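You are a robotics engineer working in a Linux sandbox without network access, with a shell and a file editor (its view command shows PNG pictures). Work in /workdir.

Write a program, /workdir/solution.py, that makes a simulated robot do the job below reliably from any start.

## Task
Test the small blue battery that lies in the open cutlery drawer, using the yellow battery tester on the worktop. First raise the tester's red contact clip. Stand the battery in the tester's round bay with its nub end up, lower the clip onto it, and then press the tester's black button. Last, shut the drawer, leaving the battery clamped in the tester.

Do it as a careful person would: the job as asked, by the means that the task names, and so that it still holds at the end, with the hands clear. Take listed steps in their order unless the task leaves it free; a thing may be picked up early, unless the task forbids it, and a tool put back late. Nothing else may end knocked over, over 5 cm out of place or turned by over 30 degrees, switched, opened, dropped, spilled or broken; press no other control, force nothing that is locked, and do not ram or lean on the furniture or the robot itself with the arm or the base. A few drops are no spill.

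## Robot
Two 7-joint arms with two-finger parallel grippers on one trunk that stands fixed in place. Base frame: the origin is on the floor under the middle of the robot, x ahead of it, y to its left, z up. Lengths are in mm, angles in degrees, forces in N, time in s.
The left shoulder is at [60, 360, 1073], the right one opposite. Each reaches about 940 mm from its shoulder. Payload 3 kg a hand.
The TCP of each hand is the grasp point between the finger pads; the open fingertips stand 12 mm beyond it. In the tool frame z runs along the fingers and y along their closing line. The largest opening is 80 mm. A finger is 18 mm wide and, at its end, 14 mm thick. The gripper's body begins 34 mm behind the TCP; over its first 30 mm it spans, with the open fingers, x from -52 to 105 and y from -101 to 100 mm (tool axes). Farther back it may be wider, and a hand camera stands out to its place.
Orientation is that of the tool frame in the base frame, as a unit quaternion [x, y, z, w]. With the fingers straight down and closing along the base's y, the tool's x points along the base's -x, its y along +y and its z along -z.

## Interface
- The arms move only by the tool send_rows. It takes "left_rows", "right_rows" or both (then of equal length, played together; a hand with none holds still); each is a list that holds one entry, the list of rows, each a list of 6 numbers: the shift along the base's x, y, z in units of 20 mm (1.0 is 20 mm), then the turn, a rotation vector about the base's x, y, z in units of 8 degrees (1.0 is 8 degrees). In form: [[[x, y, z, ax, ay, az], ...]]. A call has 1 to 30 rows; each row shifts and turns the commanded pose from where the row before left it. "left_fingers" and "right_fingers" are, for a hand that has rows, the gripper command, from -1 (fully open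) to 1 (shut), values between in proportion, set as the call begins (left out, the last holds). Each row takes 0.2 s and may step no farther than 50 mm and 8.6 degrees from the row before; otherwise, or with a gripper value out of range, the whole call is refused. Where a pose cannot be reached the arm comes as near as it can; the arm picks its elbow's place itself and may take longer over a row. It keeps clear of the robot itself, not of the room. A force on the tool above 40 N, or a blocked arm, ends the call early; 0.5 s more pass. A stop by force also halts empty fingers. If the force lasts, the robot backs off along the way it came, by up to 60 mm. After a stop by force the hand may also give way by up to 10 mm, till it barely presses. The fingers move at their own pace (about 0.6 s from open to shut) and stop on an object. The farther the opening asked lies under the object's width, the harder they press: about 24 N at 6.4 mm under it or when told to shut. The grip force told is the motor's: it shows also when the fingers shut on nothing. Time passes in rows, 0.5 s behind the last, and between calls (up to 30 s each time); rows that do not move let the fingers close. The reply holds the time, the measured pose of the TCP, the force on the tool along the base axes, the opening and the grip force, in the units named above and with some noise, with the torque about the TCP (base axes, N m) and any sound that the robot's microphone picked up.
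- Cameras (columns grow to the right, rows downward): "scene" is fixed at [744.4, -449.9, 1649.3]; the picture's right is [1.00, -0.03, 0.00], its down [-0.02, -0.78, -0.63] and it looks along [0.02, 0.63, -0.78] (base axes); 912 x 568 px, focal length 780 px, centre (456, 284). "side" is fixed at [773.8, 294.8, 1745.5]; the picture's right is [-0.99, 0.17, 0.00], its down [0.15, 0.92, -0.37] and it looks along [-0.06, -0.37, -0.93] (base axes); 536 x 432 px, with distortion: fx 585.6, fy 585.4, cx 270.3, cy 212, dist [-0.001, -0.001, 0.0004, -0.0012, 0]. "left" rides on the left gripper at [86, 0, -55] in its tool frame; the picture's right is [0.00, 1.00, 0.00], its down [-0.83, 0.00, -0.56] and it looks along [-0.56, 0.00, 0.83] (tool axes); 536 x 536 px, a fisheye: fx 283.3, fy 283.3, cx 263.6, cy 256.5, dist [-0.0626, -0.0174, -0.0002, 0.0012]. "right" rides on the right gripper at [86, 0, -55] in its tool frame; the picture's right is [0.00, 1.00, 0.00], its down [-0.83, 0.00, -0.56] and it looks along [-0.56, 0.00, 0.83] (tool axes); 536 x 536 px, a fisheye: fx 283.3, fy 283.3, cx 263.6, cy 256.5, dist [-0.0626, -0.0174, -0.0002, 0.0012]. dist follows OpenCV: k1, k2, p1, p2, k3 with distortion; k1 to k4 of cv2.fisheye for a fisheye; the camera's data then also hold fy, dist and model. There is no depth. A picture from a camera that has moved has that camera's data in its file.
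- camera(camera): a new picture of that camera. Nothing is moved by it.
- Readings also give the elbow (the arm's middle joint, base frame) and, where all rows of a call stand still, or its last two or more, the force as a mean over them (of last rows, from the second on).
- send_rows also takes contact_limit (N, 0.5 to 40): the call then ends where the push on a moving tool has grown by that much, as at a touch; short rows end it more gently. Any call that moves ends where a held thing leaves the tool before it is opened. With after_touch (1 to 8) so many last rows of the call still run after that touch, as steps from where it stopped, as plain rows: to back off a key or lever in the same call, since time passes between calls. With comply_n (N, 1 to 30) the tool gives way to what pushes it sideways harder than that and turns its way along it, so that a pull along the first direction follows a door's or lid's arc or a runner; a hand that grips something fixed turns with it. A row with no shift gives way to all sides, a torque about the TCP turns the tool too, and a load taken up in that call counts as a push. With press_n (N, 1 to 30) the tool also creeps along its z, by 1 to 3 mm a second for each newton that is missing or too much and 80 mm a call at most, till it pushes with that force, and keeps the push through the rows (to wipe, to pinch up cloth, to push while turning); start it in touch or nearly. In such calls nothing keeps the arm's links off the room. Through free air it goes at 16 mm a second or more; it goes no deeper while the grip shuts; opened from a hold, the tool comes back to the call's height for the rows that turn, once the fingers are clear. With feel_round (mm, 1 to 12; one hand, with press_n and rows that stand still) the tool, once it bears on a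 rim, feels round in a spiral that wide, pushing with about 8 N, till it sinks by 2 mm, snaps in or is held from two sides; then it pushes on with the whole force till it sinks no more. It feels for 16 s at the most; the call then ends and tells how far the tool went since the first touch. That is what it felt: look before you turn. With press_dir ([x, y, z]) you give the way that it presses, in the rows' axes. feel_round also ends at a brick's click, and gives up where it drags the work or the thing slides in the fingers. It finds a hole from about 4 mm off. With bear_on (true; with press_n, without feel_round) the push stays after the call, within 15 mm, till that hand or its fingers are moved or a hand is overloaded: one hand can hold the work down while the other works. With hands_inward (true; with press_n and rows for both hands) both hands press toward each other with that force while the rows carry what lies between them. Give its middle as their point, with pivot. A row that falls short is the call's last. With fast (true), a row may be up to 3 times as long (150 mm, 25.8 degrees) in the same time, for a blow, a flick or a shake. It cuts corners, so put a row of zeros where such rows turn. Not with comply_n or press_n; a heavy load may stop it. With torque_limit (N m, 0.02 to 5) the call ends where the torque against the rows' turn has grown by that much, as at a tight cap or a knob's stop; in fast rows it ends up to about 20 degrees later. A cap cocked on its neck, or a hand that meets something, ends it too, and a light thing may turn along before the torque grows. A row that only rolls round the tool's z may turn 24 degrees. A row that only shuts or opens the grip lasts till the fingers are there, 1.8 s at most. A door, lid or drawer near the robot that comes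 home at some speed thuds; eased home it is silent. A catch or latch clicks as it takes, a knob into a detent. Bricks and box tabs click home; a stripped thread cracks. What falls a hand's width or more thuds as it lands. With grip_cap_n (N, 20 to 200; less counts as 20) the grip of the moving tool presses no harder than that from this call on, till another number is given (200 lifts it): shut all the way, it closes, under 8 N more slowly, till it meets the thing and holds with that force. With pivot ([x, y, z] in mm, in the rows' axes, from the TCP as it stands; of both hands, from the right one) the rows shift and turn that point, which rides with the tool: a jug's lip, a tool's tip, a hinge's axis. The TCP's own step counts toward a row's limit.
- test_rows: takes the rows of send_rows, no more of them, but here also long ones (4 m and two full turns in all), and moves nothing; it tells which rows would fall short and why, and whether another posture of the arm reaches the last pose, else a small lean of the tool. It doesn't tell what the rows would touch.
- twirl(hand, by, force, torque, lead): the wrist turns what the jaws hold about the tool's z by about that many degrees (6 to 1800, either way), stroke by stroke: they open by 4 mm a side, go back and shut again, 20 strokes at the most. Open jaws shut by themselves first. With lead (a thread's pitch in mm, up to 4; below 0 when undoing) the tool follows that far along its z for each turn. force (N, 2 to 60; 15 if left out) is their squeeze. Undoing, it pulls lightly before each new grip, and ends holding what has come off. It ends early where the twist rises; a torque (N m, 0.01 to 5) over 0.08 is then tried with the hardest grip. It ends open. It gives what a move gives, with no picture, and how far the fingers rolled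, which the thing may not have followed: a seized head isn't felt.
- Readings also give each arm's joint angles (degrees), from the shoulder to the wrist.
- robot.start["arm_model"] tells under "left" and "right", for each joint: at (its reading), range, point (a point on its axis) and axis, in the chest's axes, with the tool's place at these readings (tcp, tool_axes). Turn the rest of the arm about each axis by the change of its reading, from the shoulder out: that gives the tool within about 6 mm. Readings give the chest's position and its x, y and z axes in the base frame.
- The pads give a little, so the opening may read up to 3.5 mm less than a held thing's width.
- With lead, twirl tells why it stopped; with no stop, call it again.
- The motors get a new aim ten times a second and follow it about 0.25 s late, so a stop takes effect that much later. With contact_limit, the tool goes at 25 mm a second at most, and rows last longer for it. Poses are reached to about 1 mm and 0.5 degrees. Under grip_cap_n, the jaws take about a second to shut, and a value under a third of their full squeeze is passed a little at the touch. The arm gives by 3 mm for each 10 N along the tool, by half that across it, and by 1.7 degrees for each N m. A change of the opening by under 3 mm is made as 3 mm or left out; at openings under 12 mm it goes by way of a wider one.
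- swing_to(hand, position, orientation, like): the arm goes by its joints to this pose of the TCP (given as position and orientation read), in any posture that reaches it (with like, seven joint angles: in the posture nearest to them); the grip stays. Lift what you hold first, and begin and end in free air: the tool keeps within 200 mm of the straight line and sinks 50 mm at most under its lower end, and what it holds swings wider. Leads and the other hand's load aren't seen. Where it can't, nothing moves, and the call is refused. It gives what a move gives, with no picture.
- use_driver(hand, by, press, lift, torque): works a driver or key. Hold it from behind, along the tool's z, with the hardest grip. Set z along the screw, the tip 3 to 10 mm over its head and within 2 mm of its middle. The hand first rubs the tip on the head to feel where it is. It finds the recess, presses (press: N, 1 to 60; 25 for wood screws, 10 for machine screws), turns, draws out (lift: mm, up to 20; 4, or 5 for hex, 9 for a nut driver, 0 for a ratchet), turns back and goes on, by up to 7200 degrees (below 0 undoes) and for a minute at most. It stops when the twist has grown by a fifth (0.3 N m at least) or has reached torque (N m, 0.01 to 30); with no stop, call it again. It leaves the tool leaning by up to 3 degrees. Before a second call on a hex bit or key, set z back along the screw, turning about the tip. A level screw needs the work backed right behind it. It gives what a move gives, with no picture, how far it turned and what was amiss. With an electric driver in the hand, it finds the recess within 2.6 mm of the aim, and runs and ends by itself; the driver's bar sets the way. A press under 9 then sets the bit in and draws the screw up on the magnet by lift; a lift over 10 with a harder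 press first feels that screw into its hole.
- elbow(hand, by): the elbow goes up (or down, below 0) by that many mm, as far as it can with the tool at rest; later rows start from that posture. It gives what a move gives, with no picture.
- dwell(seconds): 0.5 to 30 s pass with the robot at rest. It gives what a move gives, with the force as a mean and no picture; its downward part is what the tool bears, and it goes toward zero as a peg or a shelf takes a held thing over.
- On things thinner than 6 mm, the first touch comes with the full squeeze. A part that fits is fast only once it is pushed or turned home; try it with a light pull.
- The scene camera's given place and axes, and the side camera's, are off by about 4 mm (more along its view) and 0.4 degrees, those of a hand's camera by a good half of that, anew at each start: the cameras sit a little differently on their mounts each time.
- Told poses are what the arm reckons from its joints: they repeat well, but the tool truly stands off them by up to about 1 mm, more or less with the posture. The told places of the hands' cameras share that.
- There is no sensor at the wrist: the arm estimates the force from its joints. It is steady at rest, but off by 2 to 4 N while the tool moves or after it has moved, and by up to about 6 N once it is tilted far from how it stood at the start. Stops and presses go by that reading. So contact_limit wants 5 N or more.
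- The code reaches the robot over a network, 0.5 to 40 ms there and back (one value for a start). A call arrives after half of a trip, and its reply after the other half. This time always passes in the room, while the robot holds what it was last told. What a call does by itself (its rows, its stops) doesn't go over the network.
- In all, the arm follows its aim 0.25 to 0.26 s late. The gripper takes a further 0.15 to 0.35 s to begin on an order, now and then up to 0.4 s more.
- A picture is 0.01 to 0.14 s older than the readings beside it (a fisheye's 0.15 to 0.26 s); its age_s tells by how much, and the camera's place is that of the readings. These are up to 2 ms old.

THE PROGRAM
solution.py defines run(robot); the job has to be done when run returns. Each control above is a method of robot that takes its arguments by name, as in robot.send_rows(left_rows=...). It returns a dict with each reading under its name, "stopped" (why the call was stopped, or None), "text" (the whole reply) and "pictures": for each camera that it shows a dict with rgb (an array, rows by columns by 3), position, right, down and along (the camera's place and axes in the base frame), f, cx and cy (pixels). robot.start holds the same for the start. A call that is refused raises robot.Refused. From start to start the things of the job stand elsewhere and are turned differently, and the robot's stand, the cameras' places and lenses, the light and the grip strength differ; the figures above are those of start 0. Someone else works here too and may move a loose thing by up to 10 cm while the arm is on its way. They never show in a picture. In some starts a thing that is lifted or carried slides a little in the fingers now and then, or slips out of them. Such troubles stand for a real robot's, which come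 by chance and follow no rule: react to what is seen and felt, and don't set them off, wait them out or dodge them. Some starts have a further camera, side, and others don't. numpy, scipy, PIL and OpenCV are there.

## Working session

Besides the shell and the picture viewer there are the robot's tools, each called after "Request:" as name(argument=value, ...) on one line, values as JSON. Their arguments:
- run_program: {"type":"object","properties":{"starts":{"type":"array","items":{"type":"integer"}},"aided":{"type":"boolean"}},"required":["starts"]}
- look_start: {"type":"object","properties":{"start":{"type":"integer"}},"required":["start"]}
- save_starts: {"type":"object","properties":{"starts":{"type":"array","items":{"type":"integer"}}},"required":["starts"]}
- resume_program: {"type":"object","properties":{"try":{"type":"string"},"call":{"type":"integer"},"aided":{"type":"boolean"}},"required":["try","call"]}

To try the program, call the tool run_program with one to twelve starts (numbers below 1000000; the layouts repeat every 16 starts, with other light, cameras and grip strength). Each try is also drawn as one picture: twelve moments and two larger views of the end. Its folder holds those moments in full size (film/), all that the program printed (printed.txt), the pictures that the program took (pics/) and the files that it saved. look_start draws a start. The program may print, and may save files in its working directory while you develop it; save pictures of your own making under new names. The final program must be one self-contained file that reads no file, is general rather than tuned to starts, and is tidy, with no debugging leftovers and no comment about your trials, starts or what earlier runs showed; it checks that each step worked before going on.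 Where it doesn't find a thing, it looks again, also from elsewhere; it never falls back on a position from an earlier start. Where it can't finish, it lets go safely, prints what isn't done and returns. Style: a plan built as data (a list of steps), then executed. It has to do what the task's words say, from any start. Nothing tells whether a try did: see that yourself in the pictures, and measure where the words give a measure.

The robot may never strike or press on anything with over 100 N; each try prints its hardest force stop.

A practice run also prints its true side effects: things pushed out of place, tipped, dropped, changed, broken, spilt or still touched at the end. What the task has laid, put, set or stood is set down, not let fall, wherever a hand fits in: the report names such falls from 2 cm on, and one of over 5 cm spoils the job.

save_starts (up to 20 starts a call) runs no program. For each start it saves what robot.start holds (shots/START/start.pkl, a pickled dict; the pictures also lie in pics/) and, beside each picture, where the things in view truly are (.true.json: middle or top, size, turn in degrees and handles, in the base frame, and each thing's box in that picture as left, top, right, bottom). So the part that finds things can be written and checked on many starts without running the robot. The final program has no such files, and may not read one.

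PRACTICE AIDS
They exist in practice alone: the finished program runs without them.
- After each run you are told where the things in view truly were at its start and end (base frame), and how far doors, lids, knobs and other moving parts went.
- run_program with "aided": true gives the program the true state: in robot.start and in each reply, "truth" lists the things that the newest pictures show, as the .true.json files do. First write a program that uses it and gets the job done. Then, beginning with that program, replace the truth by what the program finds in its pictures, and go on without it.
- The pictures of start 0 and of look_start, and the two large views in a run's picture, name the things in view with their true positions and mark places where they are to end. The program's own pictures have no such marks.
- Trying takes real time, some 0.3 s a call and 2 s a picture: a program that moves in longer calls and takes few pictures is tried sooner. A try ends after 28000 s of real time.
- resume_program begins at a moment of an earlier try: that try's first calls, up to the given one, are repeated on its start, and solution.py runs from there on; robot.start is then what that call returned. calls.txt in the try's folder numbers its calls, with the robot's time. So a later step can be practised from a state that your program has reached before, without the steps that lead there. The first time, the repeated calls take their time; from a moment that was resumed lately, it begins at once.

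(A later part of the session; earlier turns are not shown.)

Request:
run_program(starts=[0,10,12], aided=true)

```text
start 0: the program ran to its end; ended at 54 s after 42 calls; force stops 0; side effects: none; picture: runs/010_start0/film.png
truly, at the start (base frame, mm): battery tester contact clip middle [874.0, 1.0, 993.0], turned to -0.0 degrees (shut 0.0, open 110.0); alkaline cell middle [721.0, 96.0, 785.0], turned -78.0 degrees; battery tester bay top [876.0, -2.0, 940.0], turned -150.0 degrees; battery tester button middle [856.0, 32.0, 939.0], slid to -0.0 (shut 0.0, open 2.0); galley top drawer middle [678.0, 9.0, 792.0], slid to 300.0 (shut 0.0, open 377.0); microwave power dial middle [901.0, 417.0, 1094.0], turned to 180.0 degrees (shut 0.0, open 180.0); microwave timer dial middle [901.0, 417.0, 1002.0], turned to 0.0 degrees (shut 0.0, open 300.0); fork middle [622.0, 182.0, 780.0], turned -92.0 degrees; fork middle [625.0, 142.0, 780.0], turned -91.0 degrees; dessert spoon middle [633.0, -161.0, 783.0], turned -89.0 degrees; fork middle [617.0, 101.0, 780.0], turned -91.0 degrees; dessert spoon middle [617.0, -107.0, 783.0], turned -89.0 degrees
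truly, at the end (base frame, mm): battery tester contact clip middle [874.0, 1.0, 993.0], turned to -0.0 degrees (shut 0.0, open 110.0); alkaline cell middle [721.0, 96.0, 785.0], turned -78.0 degrees; battery tester bay top [876.0, -2.0, 940.0], turned -150.0 degrees; battery tester button middle [856.0, 32.0, 939.0], slid to -0.0 (shut 0.0, open 2.0); galley top drawer middle [678.0, 9.0, 792.0], slid to 300.0 (shut 0.0, open 377.0); microwave power dial middle [901.0, 417.0, 1094.0], turned to 180.0 degrees (shut 0.0, open 180.0); microwave timer dial middle [901.0, 417.0, 1002.0], turned to 0.0 degrees (shut 0.0, open 300.0); fork middle [622.0, 182.0, 780.0], turned -92.0 degrees; fork middle [625.0, 142.0, 780.0], turned -91.0 degrees; mini oven door middle [289.0, -662.0, 1071.0], turned to -0.0 degrees (shut 0.0, open 88.0); dessert spoon middle [633.0, -161.0, 783.0], turned -89.0 degrees
truly, parts that move: battery tester contact clip turns from 0 (shut) to 110 (open) degrees: -0 at the start, -0 to -0 on the way, -0 at the end; battery tester button slides from 0 (shut) to 2 (open) mm: -0 at the start, -0 to -0 on the way, -0 at the end; galley top drawer slides from 0 (shut) to 377 (open) mm: 300 at the start, 300 to 300 on the way, 300 at the end; microwave power dial turns from 0 (shut) to 180 (open) degrees: 180 at the start, 180 to 180 on the way, 180 at the end; microwave timer dial turns from 0 (shut) to 300 (open) degrees: 0 at the start, 0 to 0 on the way, 0 at the end; mini oven door turns from 0 (shut) to 88 (open) degrees: -0 at the start, -0 to -0 on the way, -0 at the end; battery tester needle turns from 0 (shut) to 96 (open) degrees: 0 at the start, 0 to 0 on the way, 0 at the end; galley second drawer slides from 0 (shut) to 377 (open) mm: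 0 at the start, 0 to 0 on the way, 0 at the end
Could not find the tester and the drawer: there is no clear way for the left hand.
Could not find the tester and the drawer: there is no clear way for the left hand.
Could not find the tester and the drawer: there is no clear way for the left hand.
Could not find the tester and the drawer: there is no clear way for the left hand.
Not done: find the tester and the drawer; raise the clip; find the battery; lay the battery handy; take the battery by its nub end; stand the battery in the bay; lower the clip; press the button; shut the drawer; take the hands away.

start 10: the program ran to its end; ended at 53 s after 42 calls; force stops 0; side effects: none; picture: runs/010_start10/film.png
truly, at the start (base frame, mm): battery tester contact clip middle [853.0, 116.0, 993.0], turned to -0.0 degrees (shut 0.0, open 110.0); alkaline cell middle [792.0, 74.0, 785.0], turned -34.0 degrees; battery tester bay top [855.0, 113.0, 940.0], turned -150.0 degrees; battery tester button middle [835.0, 147.0, 939.0], slid to -0.0 (shut 0.0, open 2.0); galley top drawer middle [728.0, -41.0, 792.0], slid to 300.0 (shut 0.0, open 377.0); dessert spoon middle [667.0, -158.0, 783.0], turned -89.0 degrees; dessert spoon middle [683.0, -211.0, 783.0], turned -89.0 degrees
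truly, at the end (base frame, mm): battery tester contact clip middle [853.0, 116.0, 993.0], turned to -0.0 degrees (shut 0.0, open 110.0); alkaline cell middle [792.0, 74.0, 785.0], turned -34.0 degrees; battery tester bay top [855.0, 113.0, 940.0], turned -150.0 degrees; battery tester button middle [835.0, 147.0, 939.0], slid to -0.0 (shut 0.0, open 2.0); galley top drawer middle [728.0, -41.0, 792.0], slid to 300.0 (shut 0.0, open 377.0); microwave power dial middle [951.0, 367.0, 1094.0], turned to 180.0 degrees (shut 0.0, open 180.0); microwave timer dial middle [951.0, 367.0, 1002.0], turned to 0.0 degrees (shut 0.0, open 300.0); battery tester middle [880.0, 145.0, 948.0], turned -150.0 degrees; dessert spoon middle [683.0, -211.0, 783.0], turned -89.0 degrees; battery tester needle middle [906.0, 153.0, 940.0], turned to 0.0 degrees (shut 0.0, open 96.0); mini oven door middle [339.0, -712.0, 1071.0], turned to -0.0 degrees (shut 0.0, open 88.0); fork middle [672.0, 132.0, 780.0], turned -92.0 degrees
truly, parts that move: battery tester contact clip turns from 0 (shut) to 110 (open) degrees: -0 at the start, -0 to -0 on the way, -0 at the end; battery tester button slides from 0 (shut) to 2 (open) mm: -0 at the start, -0 to -0 on the way, -0 at the end; galley top drawer slides from 0 (shut) to 377 (open) mm: 300 at the start, 300 to 300 on the way, 300 at the end; mini oven door turns from 0 (shut) to 88 (open) degrees: -0 at the start, -0 to -0 on the way, -0 at the end; battery tester needle turns from 0 (shut) to 96 (open) degrees: 0 at the start, 0 to 0 on the way, 0 at the end; microwave timer dial turns from 0 (shut) to 300 (open) degrees: 0 at the start, 0 to 0 on the way, 0 at the end; microwave power dial turns from 0 (shut) to 180 (open) degrees: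 180 at the start, 180 to 180 on the way, 180 at the end; microwave door turns from 0 (shut) to 100 (open) degrees: 0 at the start, 0 to 0 on the way, 0 at the end
Could not find the tester and the drawer: there is no clear way for the left hand.
Could not find the tester and the drawer: there is no clear way for the left hand.
Could not find the tester and the drawer: there is no clear way for the left hand.
Could not find the tester and the drawer: there is no clear way for the left hand.
Not done: find the tester and the drawer; raise the clip; find the battery; lay the battery handy; take the battery by its nub end; stand the battery in the bay; lower the clip; press the button; shut the drawer; take the hands away.

start 12: the program crashed; ended at 44 s after 32 calls; force stops 0; side effects: none; picture: runs/010_start12/film.png
truly, at the start (base frame, mm): battery tester contact clip middle [703.0, -13.0, 993.0], turned to -0.0 degrees (shut 0.0, open 110.0); alkaline cell middle [632.0, -38.0, 785.0], turned -117.0 degrees; battery tester bay top [705.0, -16.0, 940.0], turned -150.0 degrees; battery tester button middle [685.0, 18.0, 939.0], slid to -0.0 (shut 0.0, open 2.0); galley top drawer middle [578.0, -41.0, 792.0], slid to 300.0 (shut 0.0, open 377.0); microwave power dial middle [801.0, 367.0, 1094.0], turned to 180.0 degrees (shut 0.0, open 180.0); dessert spoon middle [533.0, -211.0, 783.0], turned -89.0 degrees; battery tester middle [730.0, 16.0, 948.0], turned -150.0 degrees; battery tester needle middle [756.0, 24.0, 940.0], turned to 0.0 degrees (shut 0.0, open 96.0); microwave timer dial middle [801.0, 367.0, 1002.0], turned to 0.0 degrees (shut 0.0, open 300.0); dessert spoon middle [517.0, -158.0, 783.0], turned -89.0 degrees
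truly, at the end (base frame, mm): battery tester contact clip middle [716.0, -36.0, 1010.0], turned to 102.7 degrees (shut 0.0, open 110.0); alkaline cell middle [632.0, -38.0, 785.0], turned -117.0 degrees; battery tester bay top [705.0, -16.0, 940.0], turned -150.0 degrees; battery tester button middle [685.0, 18.0, 939.0], slid to -0.0 (shut 0.0, open 2.0); galley top drawer middle [578.0, -41.0, 792.0], slid to 300.0 (shut 0.0, open 377.0); dessert spoon middle [517.0, -158.0, 783.0], turned -89.0 degrees; dessert spoon middle [533.0, -211.0, 783.0], turned -89.0 degrees; fork middle [517.0, 51.0, 780.0], turned -91.0 degrees; fork middle [525.0, 92.0, 780.0], turned -91.0 degrees; fork middle [522.0, 132.0, 780.0], turned -92.0 degrees; battery tester middle [730.0, 16.0, 948.0], turned -150.0 degrees; battery tester needle middle [756.0, 24.0, 940.0], turned to 0.0 degrees (shut 0.0, open 96.0)
truly, parts that move: battery tester contact clip turns from 0 (shut) to 110 (open) degrees: -0 at the start, -0 to 102.7 on the way, 102.7 at the end; battery tester button slides from 0 (shut) to 2 (open) mm: -0 at the start, -0 to -0 on the way, -0 at the end; galley top drawer slides from 0 (shut) to 377 (open) mm: 300 at the start, 300 to 300 on the way, 300 at the end; microwave power dial turns from 0 (shut) to 180 (open) degrees: 180 at the start, 180 to 180 on the way, 180 at the end; battery tester needle turns from 0 (shut) to 96 (open) degrees: 0 at the start, 0 to 0 on the way, 0 at the end; microwave timer dial turns from 0 (shut) to 300 (open) degrees: 0 at the start, 0 to 0 on the way, 0 at the end; galley second drawer slides from 0 (shut) to 377 (open) mm: 0 at the start, 0 to 0 on the way, 0 at the end
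Traceback (most recent call last):
  File "solution.py", line 1507, in run
    try: _run(_R(robot))
         ~~~~^^^^^^^^^^^
  File "solution.py", line 1420, in run
    if not (step.unless and step.unless(job)):
                            ~~~~~~~~~~~^^^^^
  File "solution.py", line 1263, in lies_handy
    return self.cell_stands() or self.standing_grasp() is not None
                                 ~~~~~~~~~~~~~~~~~~~^^
  File "solution.py", line 1174, in standing_grasp
    return next(filter(self.possible, standing_grasps(self.state["cell"], self.state["nub"])),
                                      ~~~~~~~~~~~~~~~^^^^^^^^^^^^^^^^^^^^^^^^^^^^^^^^^^^^^^^
  File "solution.py", line 879, in standing_grasps
    ways += [(heading_of(nub), 45.0 - rise)] * (-5.0 < rise <= 80.0)
            ~~~~~~~~~~~~~~~~~~~~~~~~~~~~~~~~~^~~~~~~~~~~~~~~~~~~~~~~
TypeError: can't multiply sequence by non-int of type 'numpy.bool'
```

```bash
cd /workdir && ls && wc -l src/*.py && cat mk.sh pr.sh && cat src/6_job.py
```

```text
__pycache__
crop.py
dev
mk.sh
mont.py
pics
pr.sh
runs
shots
solution.py
src
start0
summ.py
v
  176 src/1_geometry.py
   66 src/2_shapes.py
  175 src/3_vision.py
  186 src/4_finding.py
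  256 src/5_arms.py
  580 src/6_job.py
 1439 total
#!/bin/sh
cd /workdir; cat src/*.py > solution.py; [ "$1" = final ] || cat dev/wrap.py >> solution.py; python3 -m py_compile solution.py
#!/bin/sh
# pr.sh run from-pattern [n]
sed -n "/$2/,\$p" /workdir/runs/$1*/trace.txt | grep -v '^  pic\|^  cpu' | sed "s/stopped in row/row/; s/ (left hand): the force on the tool changed.*/ force/; s/ (right hand): the force on the tool changed.*/ force/; s/{'contact_limit': /{cl /; s/'[a-z]*_fingers': /f/; s/  */ /g; s/\[ /[/g" | cut -c1-210 | head -${3:-100}
# -------------------------------------------------------------------------------------- grasps

# nub_turn: the nub's heading less the hand's, once held. flat_lean: the lean that lays it flat.
Grasp = namedtuple("Grasp", "pose opening width nub_turn flat_lean")


def tip_depth(lean):
    """How far the finger tips reach below the TCP."""
    return UPPER_TIP[0] * abs(sin(lean)) + UPPER_TIP[2] * cos(lean)


def rise_of(nub):
    return np.degrees(np.arcsin(np.clip(unit(nub)[2], -1.0, 1.0)))


def standing_grasps(middle, nub):
    """The grasps from which the battery can be stood up."""
    rise = rise_of(nub)
    ways = [(heading, -45.0) for heading in (-60.0, 0.0, -120.0, -180.0) if rise > 80.0]
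    ways += [(heading_of(nub), 45.0 - rise)] * (-5.0 < rise <= 80.0)
    return [Grasp(Pose.placing(HELD_CELL, middle, *way), 26, 14.0, 0.0, 45.0) for way in ways]


def moving_grasps(middle, nub):
    """(awkwardness, grasp) for the grasps with which the battery can be laid down elsewhere."""
    rise, found = rise_of(nub), []
    ways = [(side, skew, along) for side in (0, 180) for skew, along in (
        (0, 0), (0, -8), (0, 8), (0, -16), (0, 16), (-12, 0), (12, 0), (-24, 0), (24, 0),
        (-36, 0), (36, 0))]
    if not rise:
        ways += [(side, skew, 0) for side in (-90, 90) for skew in (0, -8, 8)]
    for (side, skew, along), lean in product(ways, (0, -14, -27, -44, 15, 30, 45)):
        ends = abs(side) == 90
        pose = Pose.placing(np.array([-0.1 * lean, 0.0, 6.0]), middle + along * nub,
                            heading_of(nub) - side + skew, lean)
        if not rise:
            pose.point[2] = middle[2] - CELL_RADIUS + tip_depth(lean) + 0.5
        flat_lean = lean + rise * cos(side)
        opening = 66 if ends else round(26 + abs(skew) / 2.5)
        if -28.0 <= flat_lean <= 46.0:
            found.append((abs(skew) / 8.0 + abs(along) / 12.0 + abs(lean) / 40.0 + 2.5 * ends,
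                          Grasp(pose, opening, 50.0 if ends else 14.0, side, flat_lean)))
    return found


# ------------------------------------------------------------------------------------- the job

MOUNT_SLACK = np.array([2.0, 2.0, 2.0, 0.25, 0.25, 0.25])
IN_BAY = np.array([0.0, 0.0, BAY_FLOOR + CELL_HALF])
PARKED = {"left": Pose(np.array([560.0, 300.0, 1180.0]), 0.0, 0.0),
          "right": Pose(np.array([560.0, -340.0, 1180.0]), 0.0, 0.0)}


def aimed(target, heading, lean, distance):
    """The pose from which the hand's camera looks at a target."""
    return Pose.placing(LENS + LENS_AXIS * distance, target, heading, lean)


class Job(Body):
    """The steps of the job, and the checks on them."""

    def __init__(self, robot):
        super().__init__(robot)
        self.grasp = None
        self.failed_grasps = []
        self.drawer_views = []
        self.swing = 0.0
        self.drawer_gap = None

    @property
    def tester(self):
        return Frame.upright(*self.state["tester"])

    @property
    def drawer(self):
        return Frame.upright(*self.state["drawer"])

    def park(self, hand):
        if len(self.pose(hand).way_to(PARKED[hand], 5.0, 2.0)) > 1:
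            self.go(hand, PARKED[hand])

    def first_possible(self, options, opening=0, touching=False):
        """The index of the first (hand, poses) that can be done."""
        for index, (hand, poses) in enumerate(options):
            if self.can_take(hand, poses, opening, touching):
                return index
        raise Trouble("no hand can get there")

    # ---- seeing

    def adopt(self, state, shares, mounts=()):
        """Take over a fit, but for a clip that was not seen and the mounts that are not named."""
        for key, value in state.items():
            if key.endswith("mount") and key.split()[0] not in mounts:
                continue
            if key == "clip" and "clip" in self.state and shares.get("clip", 0.0) < 0.35:
                continue
            self.state[key] = unit(value) if key == "nub" else value

    def see_tester(self, views, heights=None, calibrate=()):
        """Find the tester and its clip in the views. Tells how far it is from its last place."""
        known = self.state.get("tester")
        slack = {"tester": [8.0, 8.0, 0.0 if heights is None else 8.0, 6.0], "clip": [12.0]}
        slack.update({view.name + " mount": MOUNT_SLACK * (1.0 if calibrate else 0.5)
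                      for view in views})

        def places():
            if known is not None:
                yield known
            yield from search_tester(views, self.state, known[2:3] if heights is None else heights)

        for place in places():
            state = dict(self.state, tester=place)
            state["clip"] = np.array([search_clip(views, state)])
            state, shares = refine(views, state, slack, (10.0, 6.0, 4.0, 2.5, 1.5))
            if shares["tester"] > 0.48:
                self.adopt(state, shares, calibrate)
                change = state["tester"] - (place if known is None else known)
                return np.linalg.norm([*change[:2], wrap(change[3])])
        raise Trouble("the tester was not seen")

    def see_cell(self, views):
        """Find the battery in the views; one view serves only at its last height and slope."""
        worktop, free = self.state["tester"][2], float(len(views) > 1)
        rests = worktop + CELL_RADIUS + np.array([DRAWER_FLOOR, 0.0])
        if free:
            heights = worktop + np.arange(DRAWER_FLOOR + 3.0, 90.0, 4.0)
            guesses = search_cell(views, self.state, heights, (0, -30, 30, -60, 60, -89, 89))
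            guesses.append((self.tester.world(IN_BAY), UP))
        else:
            middle, nub = self.state["cell"], self.state["nub"]
            guesses = search_cell(views, self.state, [middle[2] - 6.5 * nub[2]], [rise_of(nub)])
        self.forget_cell()
        for middle, nub in guesses:
            state, shares = refine(views, dict(self.state, cell=middle, nub=nub),
                                   {"cell": [5.0, 5.0, 5.0 * free], "nub": [0.25, 0.25, 0.25 * free]})
            if free and abs(rise_of(state["nub"])) < 8.0:
                rest = rests[abs(rests - state["cell"][2]).argmin()]
                height = rest if abs(rest - state["cell"][2]) < 3.0 else state["cell"][2]
                state.update(cell=np.array([*state["cell"][:2], height]),
                             nub=level(heading_of(state["nub"])))
                state, shares = refine(views, state,
                                       {"cell": [3.0, 3.0, 0.0], "nub": [0.1, 0.1, 0.0]}, (2.5, 1.5))
            if shares["cell"] > 0.45 and band_fits(views, state):
                self.adopt(state, shares)
                return
        raise Trouble("the battery was not seen")

    def see_both(self, views, middle, nub):
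        """Fit the tester and the battery, expected about here, together."""
        slack = {"tester": [2.0, 2.0, 0.0, 1.5], "clip": [8.0], "cell": [3.0] * 3, "nub": [0.12] * 3}
        slack.update({view.name + " mount": 0.3 * MOUNT_SLACK for view in views})
        self.forget_cell()
        state, shares = refine(views, dict(self.state, cell=middle, nub=nub), slack)
        if shares["tester"] < 0.45 or shares["cell"] < 0.45 or not band_fits(views, state):
            raise Trouble("the battery was not seen where it should be")
        self.adopt(state, shares)

    def forget_cell(self):
        self.state.pop("cell", None)

    def approach(self, ways, path, opening=0, touching=True):
        """Go to the start of a path at the tester, following the tester if it has been moved.

        ways lists (hand, heading in the tester's frame, lean); the first that can be done is taken.
        Gives the hand, the path's poses and the view from its start.
        """
        def options():
            return [(hand, path(self.state["tester"][3] + heading, lean))
                    for hand, heading, lean in ways]

        for _ in range(4):
            index = self.first_possible(options(), opening, touching)
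            hand, poses = options()[index]
            self.park(other(hand))
            if self.grasp is None:
                self.go(hand, poses[0], opening=opening)
            else:
                self.go(hand, poses[0], load=self.load())
            views = self.look(hand)
            if self.see_tester(views) < 6.0:
                return hand, options()[index][1], views[0]
        raise Trouble("the tester does not stay in its place")

    def side_views(self):
        """Poses from which a hand's camera sees the bay and the clip from the side."""
        target, yaw = self.tester.world([0.0, 0.0, 65.0]), self.state["tester"][3]
        return [aimed(target, yaw + heading, lean, distance) for distance in (215.0, 280.0)
                for heading in (0, 20, -20, 40) for lean in (-48, -38)]

    def go_to_watch(self, hand):
        for pose in self.side_views():
            if self.can_take(hand, [pose], 0):
                try:
                    return self.go(hand, pose, opening=0)
                except Trouble:
                    continue
        raise Trouble(f"the {hand} hand cannot look at the bay")

    # ---- the survey

    def spot_tester(self):
        """Find the tester from afar: from where the hands stand, or else from other places."""
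        for shift in (None, (-40, -170, 60), (60, -80, 40), (-40, 60, 100)):
            if shift is not None:
                self.park("right")
                self.go("left", PARKED["left"].shifted(shift), opening=80)
            views = self.look(*self.cameras)
            try:
                self.see_tester(views, np.arange(600.0, 1100.0, 5.0))
                return views
            except Trouble:
                continue
        raise Trouble("the tester was not found")

    def survey(self):
        """Measure the tester, the left camera's mount and the drawer."""
        far_views = self.spot_tester()
        self.park("right")
        views = []
        for heading, lean in ((-60.0, -38.0), (0.0, -28.0), (110.0, 45.0)):
            middle = self.tester.world([25.0, 15.0, 35.0])
            options = [("left", [aimed(middle, heading, lean + more * np.sign(lean), distance)])
                       for more, distance in ((0, 180), (8, 200), (12, 250), (12, 320))]
            self.go("left", options[self.first_possible(options, 80)][1][0], opening=80)
            views += self.look("left")
            if self.see_tester(views[-1:], self.state["tester"][2:3]) > 20.0 and len(views) > 1:
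                raise Trouble("the tester was moved while it was measured")
        self.see_tester(views, self.state["tester"][2:3], calibrate=["left"])
        drawer, edge, clearness = search_drawer(far_views + views, self.state)
        if clearness < 0.15:
            raise Trouble("the drawer was not found")
        self.state.update(drawer=drawer, edge=edge)

    # ---- the clip

    def raise_clip(self):
        """Lift the clip from below with the tips of the shut fingers."""
        def path(heading, lean):
            arc = [HINGE + 31.0 * np.array([0.0, cos(a), sin(a)]) for a in range(-22, 104, 5)]
            return [Pose.placing(UPPER_TIP, self.tester.world(spot), heading, lean)
                    for spot in [arc[0] + [0, 40, 5], arc[0] + [0, 6, 0], *arc]]

        ways = [(hand, heading, 60.0) for heading in (90, 75, 105, 60, 120) for hand in HANDS]
        hand, poses, _ = self.approach(ways, path)
        self.slide(hand, poses[1])
        self.play(hand, poses[2:], contact_limit=10.0)
        self.slide(hand, self.pose(hand).shifted(70.0 * self.tester.axes[:, 1]))
        self.see_tester(self.look(hand))

    def clip_is_up(self):
        return self.state["clip"][0] > 93.0

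    def lower_clip(self):
        """Sweep the clip over from behind with the side of the shut fingers, and press it home."""
        def path(heading, lean):
            arc = [HINGE + [4.0, 30.0 * cos(a) - 14.0, 30.0 * sin(a)] for a in range(150, 17, -6)]
            return [Pose.placing(UPPER_TIP, self.tester.world(spot), heading, lean)
                    for spot in [arc[0] + 45.0 * UP, *arc]]

        ways = [(hand, heading, lean) for heading in (0, -12, 12, -25, 25) for lean in (-50, -40)
                for hand in HANDS[::-1]]
        hand, poses, _ = self.approach(ways, path)
        self.slide(hand, poses[1])
        if not self.play(hand, poses[2:], contact_limit=10.0):
            self.feel(hand, poses[-1].shifted(-12.0 * UP), 6.0, stride=1.0)
        self.slide(hand, self.pose(hand).shifted(25.0 * UP))
        self.go_to_watch(hand)
        views = self.look(hand)
        self.see_tester(views)
        self.see_both(views, self.tester.world(IN_BAY), UP)

    def clip_is_down(self):
        return self.state["clip"][0] < 7.0 and self.cell_stands()

    # ---- the battery

    def holds_cell(self):
        return self.grasp is not None and abs(self.width("left") - self.grasp.width) < 4.5

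    def load(self):
        """Points along the held battery."""
        along = Pose(0.0, 0.0, self.grasp.flat_lean).axes.T @ level(self.grasp.nub_turn)
        return np.array([0.0, 0.0, 8.0]) + np.outer(np.linspace(-40.0, 20.0, 7), along)

    def find_cell(self):
        """Look for the battery in the drawer, and else on the worktop."""
        self.park("right")
        if self.holds_cell():
            self.lay_down()
        self.grasp = None
        middle = self.state["edge"] / 2
        pairs = [[(middle, 70, DRAWER_FLOOR, 0, -3), (middle, -70, DRAWER_FLOOR, 0, -3)],
                 [(middle + 220, -70, 0, 0, -25), (middle + 220, 130, 0, 0, -25)],
                 [(middle, 0, DRAWER_FLOOR, 60, 25), (middle, 0, DRAWER_FLOOR, -70, 10)]]
        for pair in pairs:
            views = []
            for *spot, heading, lean in pair:
                self.go("left", aimed(self.drawer.world(spot), heading, lean, 330.0), opening=80)
                views += self.look("left")
            self.drawer_views = self.drawer_views or views
            try:
                return self.see_cell(views)
            except Trouble:
                continue
        raise Trouble("the battery was not found")

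    def possible(self, grasp):
        pose = wound(grasp.pose)
        fresh = all(len(pose.way_to(wound(old), 5.0, 10.0)) > 1 for old in self.failed_grasps)
        return fresh and self.can_take("left", [pose.backed(45.0), pose.backed(20.0), pose],
                                       grasp.opening)

    def standing_grasp(self):
        return next(filter(self.possible, standing_grasps(self.state["cell"], self.state["nub"])),
                    None)

    def moving_grasp(self):
        room = Room(furniture(self.state))

        def cost(item):
            awkwardness, grasp = item
            points = grasp.pose.frame.world(hand_points(grasp.opening, False))
            return awkwardness + max(0.0, 10.0 - room.gap(points)) / 3.0

        places = self.clear_places()
        grasps = sorted(moving_grasps(self.state["cell"], self.state["nub"]), key=cost)
        return next((grasp for _, grasp in grasps
                     if self.possible(grasp) and self.laying(grasp, places)), None)

    def clear_places(self):
        """(middle, heading) on the drawer's floor where the battery could be taken to stand it up."""
        places = []
        for heading, y in product((85.0, -90.0), range(-90, 91, 15)):
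            heading += self.state["drawer"][3]
            middle = self.drawer.world([self.state["edge"] / 2 + 8.0, y, DRAWER_FLOOR + CELL_RADIUS])
            floor = Frame.upright(*middle, heading).world(
                grid(range(-50, 101, 4), range(-36, 37, 4), (-CELL_RADIUS,)))
            mess = np.mean([clutter(view, self.state, floor) for view in self.drawer_views])
            places.append((mess + abs(y) / 3000.0 + 0.03 * (heading < 0), middle, heading))
        return [(middle, heading) for _, middle, heading in sorted(places, key=lambda p: p[0])[:6]
                if self.possible(standing_grasps(middle, level(heading))[0])]

    def laying(self, grasp, places):
        """The pose, and the place, for laying the battery down from this grasp."""
        for middle, heading in places:
            pose = Pose(middle + UP * (tip_depth(grasp.flat_lean) + 1.0 - CELL_RADIUS),
                        heading - grasp.nub_turn, grasp.flat_lean)
            if self.can_take("left", [pose.shifted(45.0 * UP), pose], grasp.opening):
                return pose, middle, heading
        return None

    def pick(self, choose):
        """Take the battery with the chosen grasp, after a last look from close by."""
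        for _ in range(4):
            grasp = choose()
            if grasp is None:
                raise Trouble("there is no room to take the battery")
            self.go("left", grasp.pose.backed(45.0), opening=grasp.opening)
            middle, nub = self.state["cell"], self.state["nub"]
            self.see_cell(self.look("left"))
            shift = self.state["cell"] - middle
            if np.linalg.norm(shift) < 4.0 and self.state["nub"] @ nub > cos(6.0):
                break
        else:
            raise Trouble("the battery does not stay in its place")
        pose = grasp.pose.shifted(shift)
        if self.state["nub"][2]:
            blocked = self.feel("left", pose, 7.0, stride=4.0)
        else:
            blocked = self.feel("left", pose.shifted(6.0 * UP), 7.0, stride=5.0)
            if not blocked and self.feel("left", pose.shifted(-7.0 * UP), 6.0, stride=1.0):
                blocked = self.pose("left").point[2] > pose.point[2] + 5.0
                self.slide("left", self.pose("left").shifted(0.7 * UP))
        if not blocked:
            self.grip("left", 0)
            self.grasp = grasp
        if not self.holds_cell():
            self.grasp = None
            self.failed_grasps.append(pose)
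            self.grip("left", grasp.opening)
        self.slide("left", pose.shifted(5.0 * UP).backed(25.0))
        if not self.holds_cell():
            raise Trouble("the fingers did not get hold of the battery")

    def lay_down(self):
        found = self.laying(self.grasp, self.clear_places())
        if found is None:
            raise Trouble("there is no clear place to lay the battery")
        pose, middle, heading = found
        self.go("left", pose.shifted(22.0 * UP), load=self.load())
        if self.feel("left", pose.shifted(-7.0 * UP), 6.0, stride=1.5) and not self.holds_cell():
            raise Trouble("the battery slipped out of the fingers")
        self.grip("left", self.grasp.opening)
        self.grasp = None
        self.state.update(cell=middle, nub=level(heading))
        self.slide("left", pose.shifted(40.0 * UP))

    def turn_cell(self):
        self.pick(self.moving_grasp)
        self.lay_down()

    def lies_handy(self):
        return self.cell_stands() or self.standing_grasp() is not None

    def take_cell(self):
        self.pick(self.standing_grasp)

    def stand_cell(self):
        """Line the battery up with the bay in both hands' cameras, and feel it in."""
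        held = [HELD_CELL, -unit([1.0, 0.0, 1.0])]

        def upright(heading, foot):
            """The pose that has the battery upright with its foot here in the tester's frame."""
            middle, nub = held
            return Pose.placing(middle - CELL_HALF * nub, self.tester.world(foot), heading,
                                np.degrees(np.arctan2(nub[0], -nub[2])))

        def path(heading, _):
            return [upright(heading, [0, 18, BAY_RIM + 18]), upright(heading, [0, 0, BAY_FLOOR])]

        def measure(views):
            """Note how the battery sits in the fingers. Gives its foot in the tester's frame."""
            tool = tool_frame(self.readings, "left")
            self.see_both(views, tool.world(held[0]), tool.axes @ held[1])
            held[:] = tool.local(self.state["cell"]), tool.axes.T @ self.state["nub"]
            return self.tester.local(self.state["cell"] - CELL_HALF * self.state["nub"])

        ways = [("left", heading, -45.0) for heading in (-90, -75, -60, -105, -45, -120)]
        _, poses, view = self.approach(ways, path, 26, touching=False)
        heading = poses[0].heading
        measure([view])
        if not self.can_take("left", path(heading, None), 26):
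            raise Trouble("the battery has slid too far in the fingers")
        self.go_to_watch("right")
        self.adopt(*refine(self.look("right"), self.state,
                           {"tester": [0.0] * 4, "right mount": MOUNT_SLACK}), mounts=["right"])
        for attempt in range(10):
            self.slide("left", upright(heading, [0, 0, BAY_RIM + (4.0 if attempt else 6.0)]), 4.0)
            foot = measure(self.look("left", "right"))
            top = self.pose("left")
            if (np.linalg.norm(foot[:2]) > 0.6 + 0.05 * attempt
                    or rise_of(self.state["nub"]) < 87.0):
                continue
            self.feel("left", top.shifted(UP * (BAY_FLOOR - 5.0 - foot[2])), 6.0, stride=1.0)
            if foot[2] - top.point[2] + self.pose("left").point[2] < BAY_FLOOR + 5.0:
                break
            self.slide("left", top, 4.0)
        else:
            raise Trouble("the battery did not go into the bay")
        self.grip("left", 26)
        self.grasp = None
        self.slide("left", self.pose("left").shifted(20.0 * UP - 45.0 * level(heading)))
        self.see_both(self.look("left", "right"), self.tester.world(IN_BAY), UP)

    def cell_stands(self):
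        return ("cell" in self.state and rise_of(self.state["nub"]) > 78.0 and not self.holds_cell()
                and np.linalg.norm(self.tester.local(self.state["cell"]) - IN_BAY) < 5.0)

    # ---- the button

    def press_button(self):
        """Press the button with the tips of the shut fingers, and watch the needle."""
        def path(heading, lean):
            return [Pose.placing(LOWER_TIP, self.tester.world(BUTTON + shift), heading, lean)
                    for shift in ([0, 20, 35], [0, 0, 6], [0, 0, -2])]

        ways = [(hand, heading, 45.0) for heading in (90, 70, 110, 50, 130) for hand in HANDS]
        hand, poses, view = self.approach(ways, path)
        rest = needle_angle(view, self.state)
        self.slide(hand, poses[1])
        if self.feel(hand, poses[2].shifted(-6.0 * UP), 7.0, stride=1.0):
            self.slide(hand, self.pose(hand).shifted(-3.0 * UP))
        self.swing = abs(needle_angle(self.look(hand)[0], self.state) - rest)
        self.slide(hand, poses[1].shifted(6.0 * UP))
        self.slide(hand, poses[0])

    def needle_swung(self):
        return self.swing > 12.0

    # ---- the drawer

    def shut_drawer(self):
        """Push the drawer's front home, leaning the hand out from under the worktop."""
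        home = self.state["edge"] + OVERHANG

        def push(x):
            lean = np.interp(home - x, (20.0, 300.0), (-68.0, -30.0))
            return Pose.placing(LOWER_TIP, self.drawer.world([x, 0.0, FRONT_TOP - 25.0]),
                                self.state["drawer"][3], lean)

        hands = HANDS if self.drawer.origin[1] < 0.0 else HANDS[::-1]
        hand = hands[self.first_possible([(hand, [push(-25.0)]) for hand in hands])]
        self.park(other(hand))
        self.go(hand, push(-25.0), opening=0)
        brisk = [*np.arange(-20.0, 20.0, 5.0), *np.arange(20.0, home - 70.0, 12.0),
                 *np.arange(max(20.0, home - 70.0), home - 30.0, 7.0)]
        gentle = np.arange(max(-20.0, home - 30.0), home + 20.0, 3.0)
        stopped = (self.play(hand, [push(x) for x in brisk if x < home - 30.0])
                   or self.play(hand, [push(x) for x in gentle], contact_limit=12.0))
        tip = self.drawer.local(tool_frame(self.readings, hand).world(LOWER_TIP))[0]
        self.drawer_gap = home - tip if stopped else None
        self.state.update(drawer=np.array([*self.drawer.world([tip, 0, 0]), self.state["drawer"][3]]),
                          edge=self.state["edge"] - tip)
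        self.slide(hand, self.pose(hand).shifted(-60.0 * self.drawer.axes[:, 0]))

    def drawer_is_shut(self):
        return self.drawer_gap is not None and self.drawer_gap < 10.0

    # ---- the end

    def leave(self):
        for hand in HANDS:
            self.park(hand)

    def let_go(self):
        """Put down what is held, where it belongs or else right below, and take the hands away."""
        if self.holds_cell():
            try:
                self.lay_down()
            except Trouble:
                self.feel("left", self.pose("left").shifted(-300.0 * UP), 6.0, stride=5.0)
                self.grip("left", self.width("left") + 12.0)
                self.slide("left", self.pose("left").backed(40.0))
        self.leave()


# ------------------------------------------------------------------------------------ the plan

# check: what must hold afterwards. unless: when the step is not needed. back: the step from which
# to go on after a failure. vital: whether the job ends here when all its tries have failed.
Step = namedtuple("Step", "name act check unless back tries vital",
                  defaults=(None, None, None, 3, True))

PLAN = [
    Step("find the tester and the drawer", Job.survey, tries=4),
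    Step("raise the clip", Job.raise_clip, Job.clip_is_up, unless=Job.clip_is_up, tries=4),
    Step("find the battery", Job.find_cell),
    Step("lay the battery handy", Job.turn_cell, unless=Job.lies_handy,
         back="find the battery", tries=7),
    Step("take the battery by its nub end", Job.take_cell, Job.holds_cell, unless=Job.cell_stands,
         back="find the battery", tries=7),
    Step("stand the battery in the bay", Job.stand_cell, Job.cell_stands, unless=Job.cell_stands,
         back="find the battery", tries=7),
    Step("lower the clip", Job.lower_clip, Job.clip_is_down, vital=False),
    Step("press the button", Job.press_button, Job.needle_swung, back="lower the clip", vital=False),
    Step("shut the drawer", Job.shut_drawer, Job.drawer_is_shut),
    Step("take the hands away", Job.leave),
]


def run(robot):
    job = Job(robot)
    names = [step.name for step in PLAN]
    failures = dict.fromkeys(names, 0)
    undone, index = [], 0
    while index < len(PLAN):
        step = PLAN[index]
        index += 1
        try:
            if not (step.unless and step.unless(job)):
                step.act(job)
                if step.check and not step.check(job):
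                    raise Trouble("the check afterwards failed")
        except (Trouble, robot.Refused) as trouble:
            print(f"Could not {step.name}: {trouble}.")
            failures[step.name] += 1
            if failures[step.name] < step.tries:
                index = names.index(step.back or step.name)
            elif step.vital:
                undone += names[index - 1:]
                break
            else:
                undone.append(step.name)
    if undone:
        try:
            job.let_go()
        except (Trouble, robot.Refused) as trouble:
            print(f"Could not take the hands away: {trouble}.")
    print("Not done: " + "; ".join(dict.fromkeys(undone)) + "." if undone else "Done.")
```

```bash
cd /workdir && cat src/5_arms.py
```

```text
# ------------------------------------------------------------------------- the arms in the room

class Arm:
    """The kinematics of one arm, from the model that the robot gives."""

    def __init__(self, start, hand):
        model = start["arm_model"][hand]
        chest = Frame(np.array(start["chest position"]), np.array(start["chest axes"]).T)
        self.at = np.array(model["at"])
        self.low, self.high = np.array(model["range"]).T + [[4.0], [-4.0]]
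        self.low[3] = 33.0  # the elbow does not straighten any further
        self.points, self.axes = chest.world(model["point"]), unit(model["axis"]) @ chest.axes.T
        self.tool = Frame(chest.world(model["tcp"]), chest.axes @ np.array(model["tool_axes"]).T)
        self.bulge = 55.0 if hand == "left" else -55.0

    def place(self, joints):
        """The tool's frame and each joint's point and axis."""
        moved, points, axes = Frame(np.zeros(3), np.eye(3)), [], []
        for point, axis, change in zip(self.points, self.axes, joints - self.at):
            points.append(moved.world(point))
            axes.append(moved.axes @ axis)
            turned = moved.axes @ turn(axis * change)
            moved = Frame(points[-1] - turned @ point, turned)
        tool = Frame(moved.world(self.tool.origin), moved.axes @ self.tool.axes)
        return tool, np.array(points), np.array(axes)

    def solve(self, goal, joints):
        """Joint angles near the given ones that bring the tool to the goal, or None."""
        for _ in range(25):
            tool, points, axes = self.place(joints)
            error = np.concatenate([(goal.origin - tool.origin) / 300.0,
                                    cv2.Rodrigues(goal.axes @ tool.axes.T)[0].ravel()])
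            if np.linalg.norm(error) < 0.003:
                return joints
            jacobian = np.vstack([np.cross(axes, tool.origin - points).T / 300.0, axes.T])
            for _ in range(2):
                damped = jacobian @ jacobian.T + 0.002 * np.eye(6)
                step = np.degrees(jacobian.T @ np.linalg.solve(damped, error))
                jacobian = jacobian * np.where(step > 0, joints < self.high, joints > self.low)
            joints = np.clip(joints + np.clip(step, -15.0, 15.0), self.low, self.high)
        return None

    def balls(self, joints):
        """Centres and radii of balls that cover the wrist and the forearm."""
        tool, points, axes = self.place(joints)
        forearm = np.linspace(points[5], points[3], 6)
        wrist = tool.world(grid((0,), (0,), (-125, -165, -205, -245)))
        bumps = tool.world(grid((0,), (-65, 65), (-138,)))
        centres = np.vstack([forearm, forearm[:2] + self.bulge * axes[5], wrist, bumps])
        return centres, np.repeat([62.0, 55.0, 50.0, 33.0], [6, 2, 4, 2])


@lru_cache(maxsize=None)
def hand_points(opening, tips=True):
    """Points on the hand's surface, in the tool frame, with or without the finger tips."""
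    points = np.vstack([solid.skin() for solid in PALM + [CAMERA] + finger_solids(opening)])
    return points if tips else points[points[:, 2] < -10.0]


class Room:
    """Obstacles: boxes, each given as (frame, corners, distance to keep from it)."""

    def __init__(self, blocks):
        lows = np.array([corners.min(0) for _, corners, _ in blocks])
        highs = np.array([corners.max(0) for _, corners, _ in blocks])
        self.axes = np.array([frame.axes for frame, _, _ in blocks])
        self.middles = np.array([frame.origin @ frame.axes for frame, _, _ in blocks])
        self.middles += (lows + highs) / 2
        self.halves = (highs - lows) / 2
        self.margins = np.array([margin for _, _, margin in blocks])

    def gap(self, points, radii=0.0):
        """How far the points, or balls, keep from the obstacles."""
        beyond = abs(points @ self.axes - self.middles[:, None]) - self.halves[:, None]
        gaps = np.linalg.norm(np.maximum(beyond, 0.0), axis=2) + np.minimum(beyond.max(2), 0.0)
        return (gaps - self.margins[:, None] - radii).min()


def furniture(state, touching=False):
    """The blocks of the tester, the cupboard and the drawer, as far as they are known."""
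    if "tester" not in state:
        return []
    tester = Frame.upright(*state["tester"])
    blocks = [(tester, solid.points, 3.0) for solid in TESTER]
    if not touching:
        blocks.append((clip_frame(tester, state["clip"][0]), CLIP.points, 4.0))
    if "drawer" not in state:
        return blocks + [(tester, box((-900, 900), (-900, 900), (-900, 0)), 10.0)]
    drawer, edge = Frame.upright(*state["drawer"]), state["edge"]
    return blocks + [(drawer, box(*sides), margin) for sides, margin in (
        (((edge + 4, 900), (-900, 900), (-36, -10)), 8.0),
        (((edge + OVERHANG, 900), (-900, 900), (-900, -36)), 3.0),
        (((0, edge + OVERHANG), (-206, 206), (-190, DRAWER_FLOOR)), -2.0),
        (((0, 19), (-240, 240), (-190, FRONT_TOP)), 5.0),
        (((19, 30), (-206, 206), (-190, WALL_TOP)), 4.0),
        (((0, edge + OVERHANG), (-206, -198), (-190, WALL_TOP)), 6.0),
        (((0, edge + OVERHANG), (198, 206), (-190, WALL_TOP)), 6.0),
        (((HANDLE[0] - 6, 0), (-100, 100), (HANDLE[2] - 6, HANDLE[2] + 6)), 4.0))]


def other(hand):
    return HANDS[hand == "left"]


def wound(pose):
    """The same pose with its heading within the wrist's range."""
    return pose._replace(heading=(pose.heading + 228.0) % 360.0 - 228.0)


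class Body:
    """The robot: its readings, checked moves and pictures, and what it has found so far."""

    def __init__(self, robot):
        self.robot, self.readings = robot, robot.start
        self.arms = {hand: Arm(robot.start, hand) for hand in HANDS}
        self.cameras = list(robot.start["pictures"])
        self.state = {name + " mount": np.zeros(6) for name in self.cameras}
        self.headings = dict.fromkeys(HANDS, 0.0)
        self.settled = True

    def pose(self, hand):
        tool = tool_frame(self.readings, hand)
        heading = self.headings[hand] + wrap(heading_of(tool.axes[:, 1]) - 90 - self.headings[hand])
        return Pose(tool.origin, heading, np.degrees(np.arctan2(tool.axes[2, 0], -tool.axes[2, 2])))

    def joints(self, hand):
        return np.array(self.readings[hand + "_joint angles"], float)

    def width(self, hand):
        return self.readings[hand + "_width"]

    def look(self, *cameras):
        if not self.settled:
            self.readings, self.settled = self.robot.dwell(seconds=0.5), True
        return [View(name, self.robot.camera(camera=name)["pictures"][name], self.readings)
                for name in cameras]

    def send(self, hand, rows, **options):
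        self.readings = self.robot.send_rows(**{hand + "_rows": [rows]}, **options)
        self.settled = False

    def grip(self, hand, opening):
        if abs(self.width(hand) - opening) > 1.5:
            self.send(hand, [[0.0] * 6] * 6, **{hand + "_fingers": 1.0 - opening / 40.0})

    def play(self, hand, poses, **options):
        """Go through the poses, one a row. Tells whether something stopped the hand."""
        for first in range(0, len(poses), 30):
            batch = poses[first:first + 30]
            frames = [tool_frame(self.readings, hand)] + [pose.frame for pose in batch]
            self.send(hand, [[*map(float, (b.origin - a.origin) / 20.0),
                              *map(float, turn_between(a.axes, b.axes) / 8.0)]
                             for a, b in zip(frames, frames[1:])], **options)
            tool = tool_frame(self.readings, hand)
            misfits = [np.linalg.norm([*(tool.origin - frame.origin) / 2.0,
                                       *turn_between(tool.axes, frame.axes)]) for frame in frames]
            if np.argmin(misfits):
                self.headings[hand] = batch[np.argmin(misfits) - 1].heading
            if self.readings["stopped"]:
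                return True
            if misfits[-1] > 4.0:
                raise Trouble(f"the {hand} hand did not get where it was sent")
        return False

    def slide(self, hand, goal, stride=10.0):
        """Go straight to a pose; nothing is to be met on the way."""
        if self.play(hand, self.pose(hand).way_to(wound(goal), stride, 7.0)):
            raise Trouble(f"the {hand} hand was stopped: {self.readings['stopped']}")

    def feel(self, hand, goal, force, stride=2.0):
        """Go straight towards a pose until something is touched. Tells whether it was."""
        return self.play(hand, self.pose(hand).way_to(wound(goal), stride, 2.0),
                         contact_limit=force)

    def room(self, hand):
        """What this hand has to keep clear of: the furniture and the other arm."""
        tool = tool_frame(self.readings, other(hand))
        parts = PALM + [CAMERA] + finger_solids(round(self.width(other(hand))))
        balls = zip(*self.arms[other(hand)].balls(self.joints(other(hand))))
        return Room(furniture(self.state) + [(tool, solid.points, 15.0) for solid in parts]
                    + [(Frame(centre, np.eye(3)), np.zeros((1, 3)), radius + 15.0)
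                       for centre, radius in balls])

    def follows(self, hand, poses, joints, room):
        """The joint angles after going through the poses with the arm clear, or None."""
        for pose in poses:
            joints = self.arms[hand].solve(pose.frame, joints)
            if joints is None or room.gap(*self.arms[hand].balls(joints)) < 0.0:
                return None
        return joints

    def can_take(self, hand, poses, opening, touching=False):
        """Whether the hand fits at all of these poses and the arm reaches them.

        touching leaves the finger tips and the clip out of account.
        """
        room = Room(furniture(self.state, touching))
        poses = [wound(pose) for pose in poses]
        points = hand_points(opening, not touching)
        if any(room.gap(pose.frame.world(points)) < 0.0 for pose in poses):
            return False
        arm = self.arms[hand]
        joints = arm.at
        for pose in Pose(arm.tool.origin, 0.0, 0.0).way_to(poses[0], 120.0, 25.0):
            solved = arm.solve(pose.frame, joints)
            joints = joints if solved is None else solved
        return self.follows(hand, poses, joints, room) is not None

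    def routes(self, start, goal):
        """Ways from one pose to another, each a list of poses; the shortest come first."""
        found = [[goal]]
        for away, off, rise, upright in product((0.0, 70.0), (0.0, 70.0), (0.0, 50.0, 110.0, 180.0),
                                                (False, True)):
            first, last = start.backed(away), goal.backed(off)
            ends = [pose._replace(lean=0.0) if upright else pose for pose in (first, last)]
            top = max(first.point[2], last.point[2]) + rise
            overs = [pose.shifted(UP * (top - pose.point[2])) for pose in ends]
            found.append([first, *overs, last, goal])
            if "drawer" in self.state:
                hub = Frame.upright(*self.state["drawer"]).world([120.0, 0.0, 30.0 + rise])
                found.append([first, *(pose._replace(point=hub) for pose in ends), last, goal])
        return sorted(found, key=lambda route: sum(
            len(a.way_to(b, 10.0, 2.5)) for a, b in zip([start] + route, route)))

    def go(self, hand, goal, opening=None, load=None):
        """Take the hand to a pose by a clear way, with a new opening or the points of its load."""
        start, goal, room = self.pose(hand), wound(goal), self.room(hand)
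        width = round(self.width(hand))
        narrowest = width if opening is None else min(width, opening)
        points = hand_points(narrowest)
        points = points if load is None else np.vstack([points, load])
        ends = [(pose.point, room.gap(pose.frame.world(points))) for pose in (start, goal)]
        if ends[1][1] < -3.0:
            raise Trouble(f"something is where the {hand} hand has to go")

        def clear(pose):
            needed = min(gap - 1.5 + 0.05 * np.linalg.norm(pose.point - end) for end, gap in ends)
            return room.gap(pose.frame.world(points)) >= min(needed, 10.0)

        for route in self.routes(start, goal):
            legs = [(a, b) for a, b in zip([start] + route, route)
                    if len(a.way_to(b, 0.5, 0.5)) > 1]
            poses = [pose for a, b in legs for pose in a.way_to(b, 12.0, 4.0)]
            if (all(map(clear, poses))
                    and self.follows(hand, poses[::-2][::-1], self.joints(hand), room) is not None):
                break
        else:
            raise Trouble(f"there is no clear way for the {hand} hand")
        if narrowest < width:
            self.grip(hand, narrowest)
        for _, pose in legs:
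            self.slide(hand, pose, 35.0 if load is None else 25.0)
        if opening is not None:
            self.grip(hand, opening)
```

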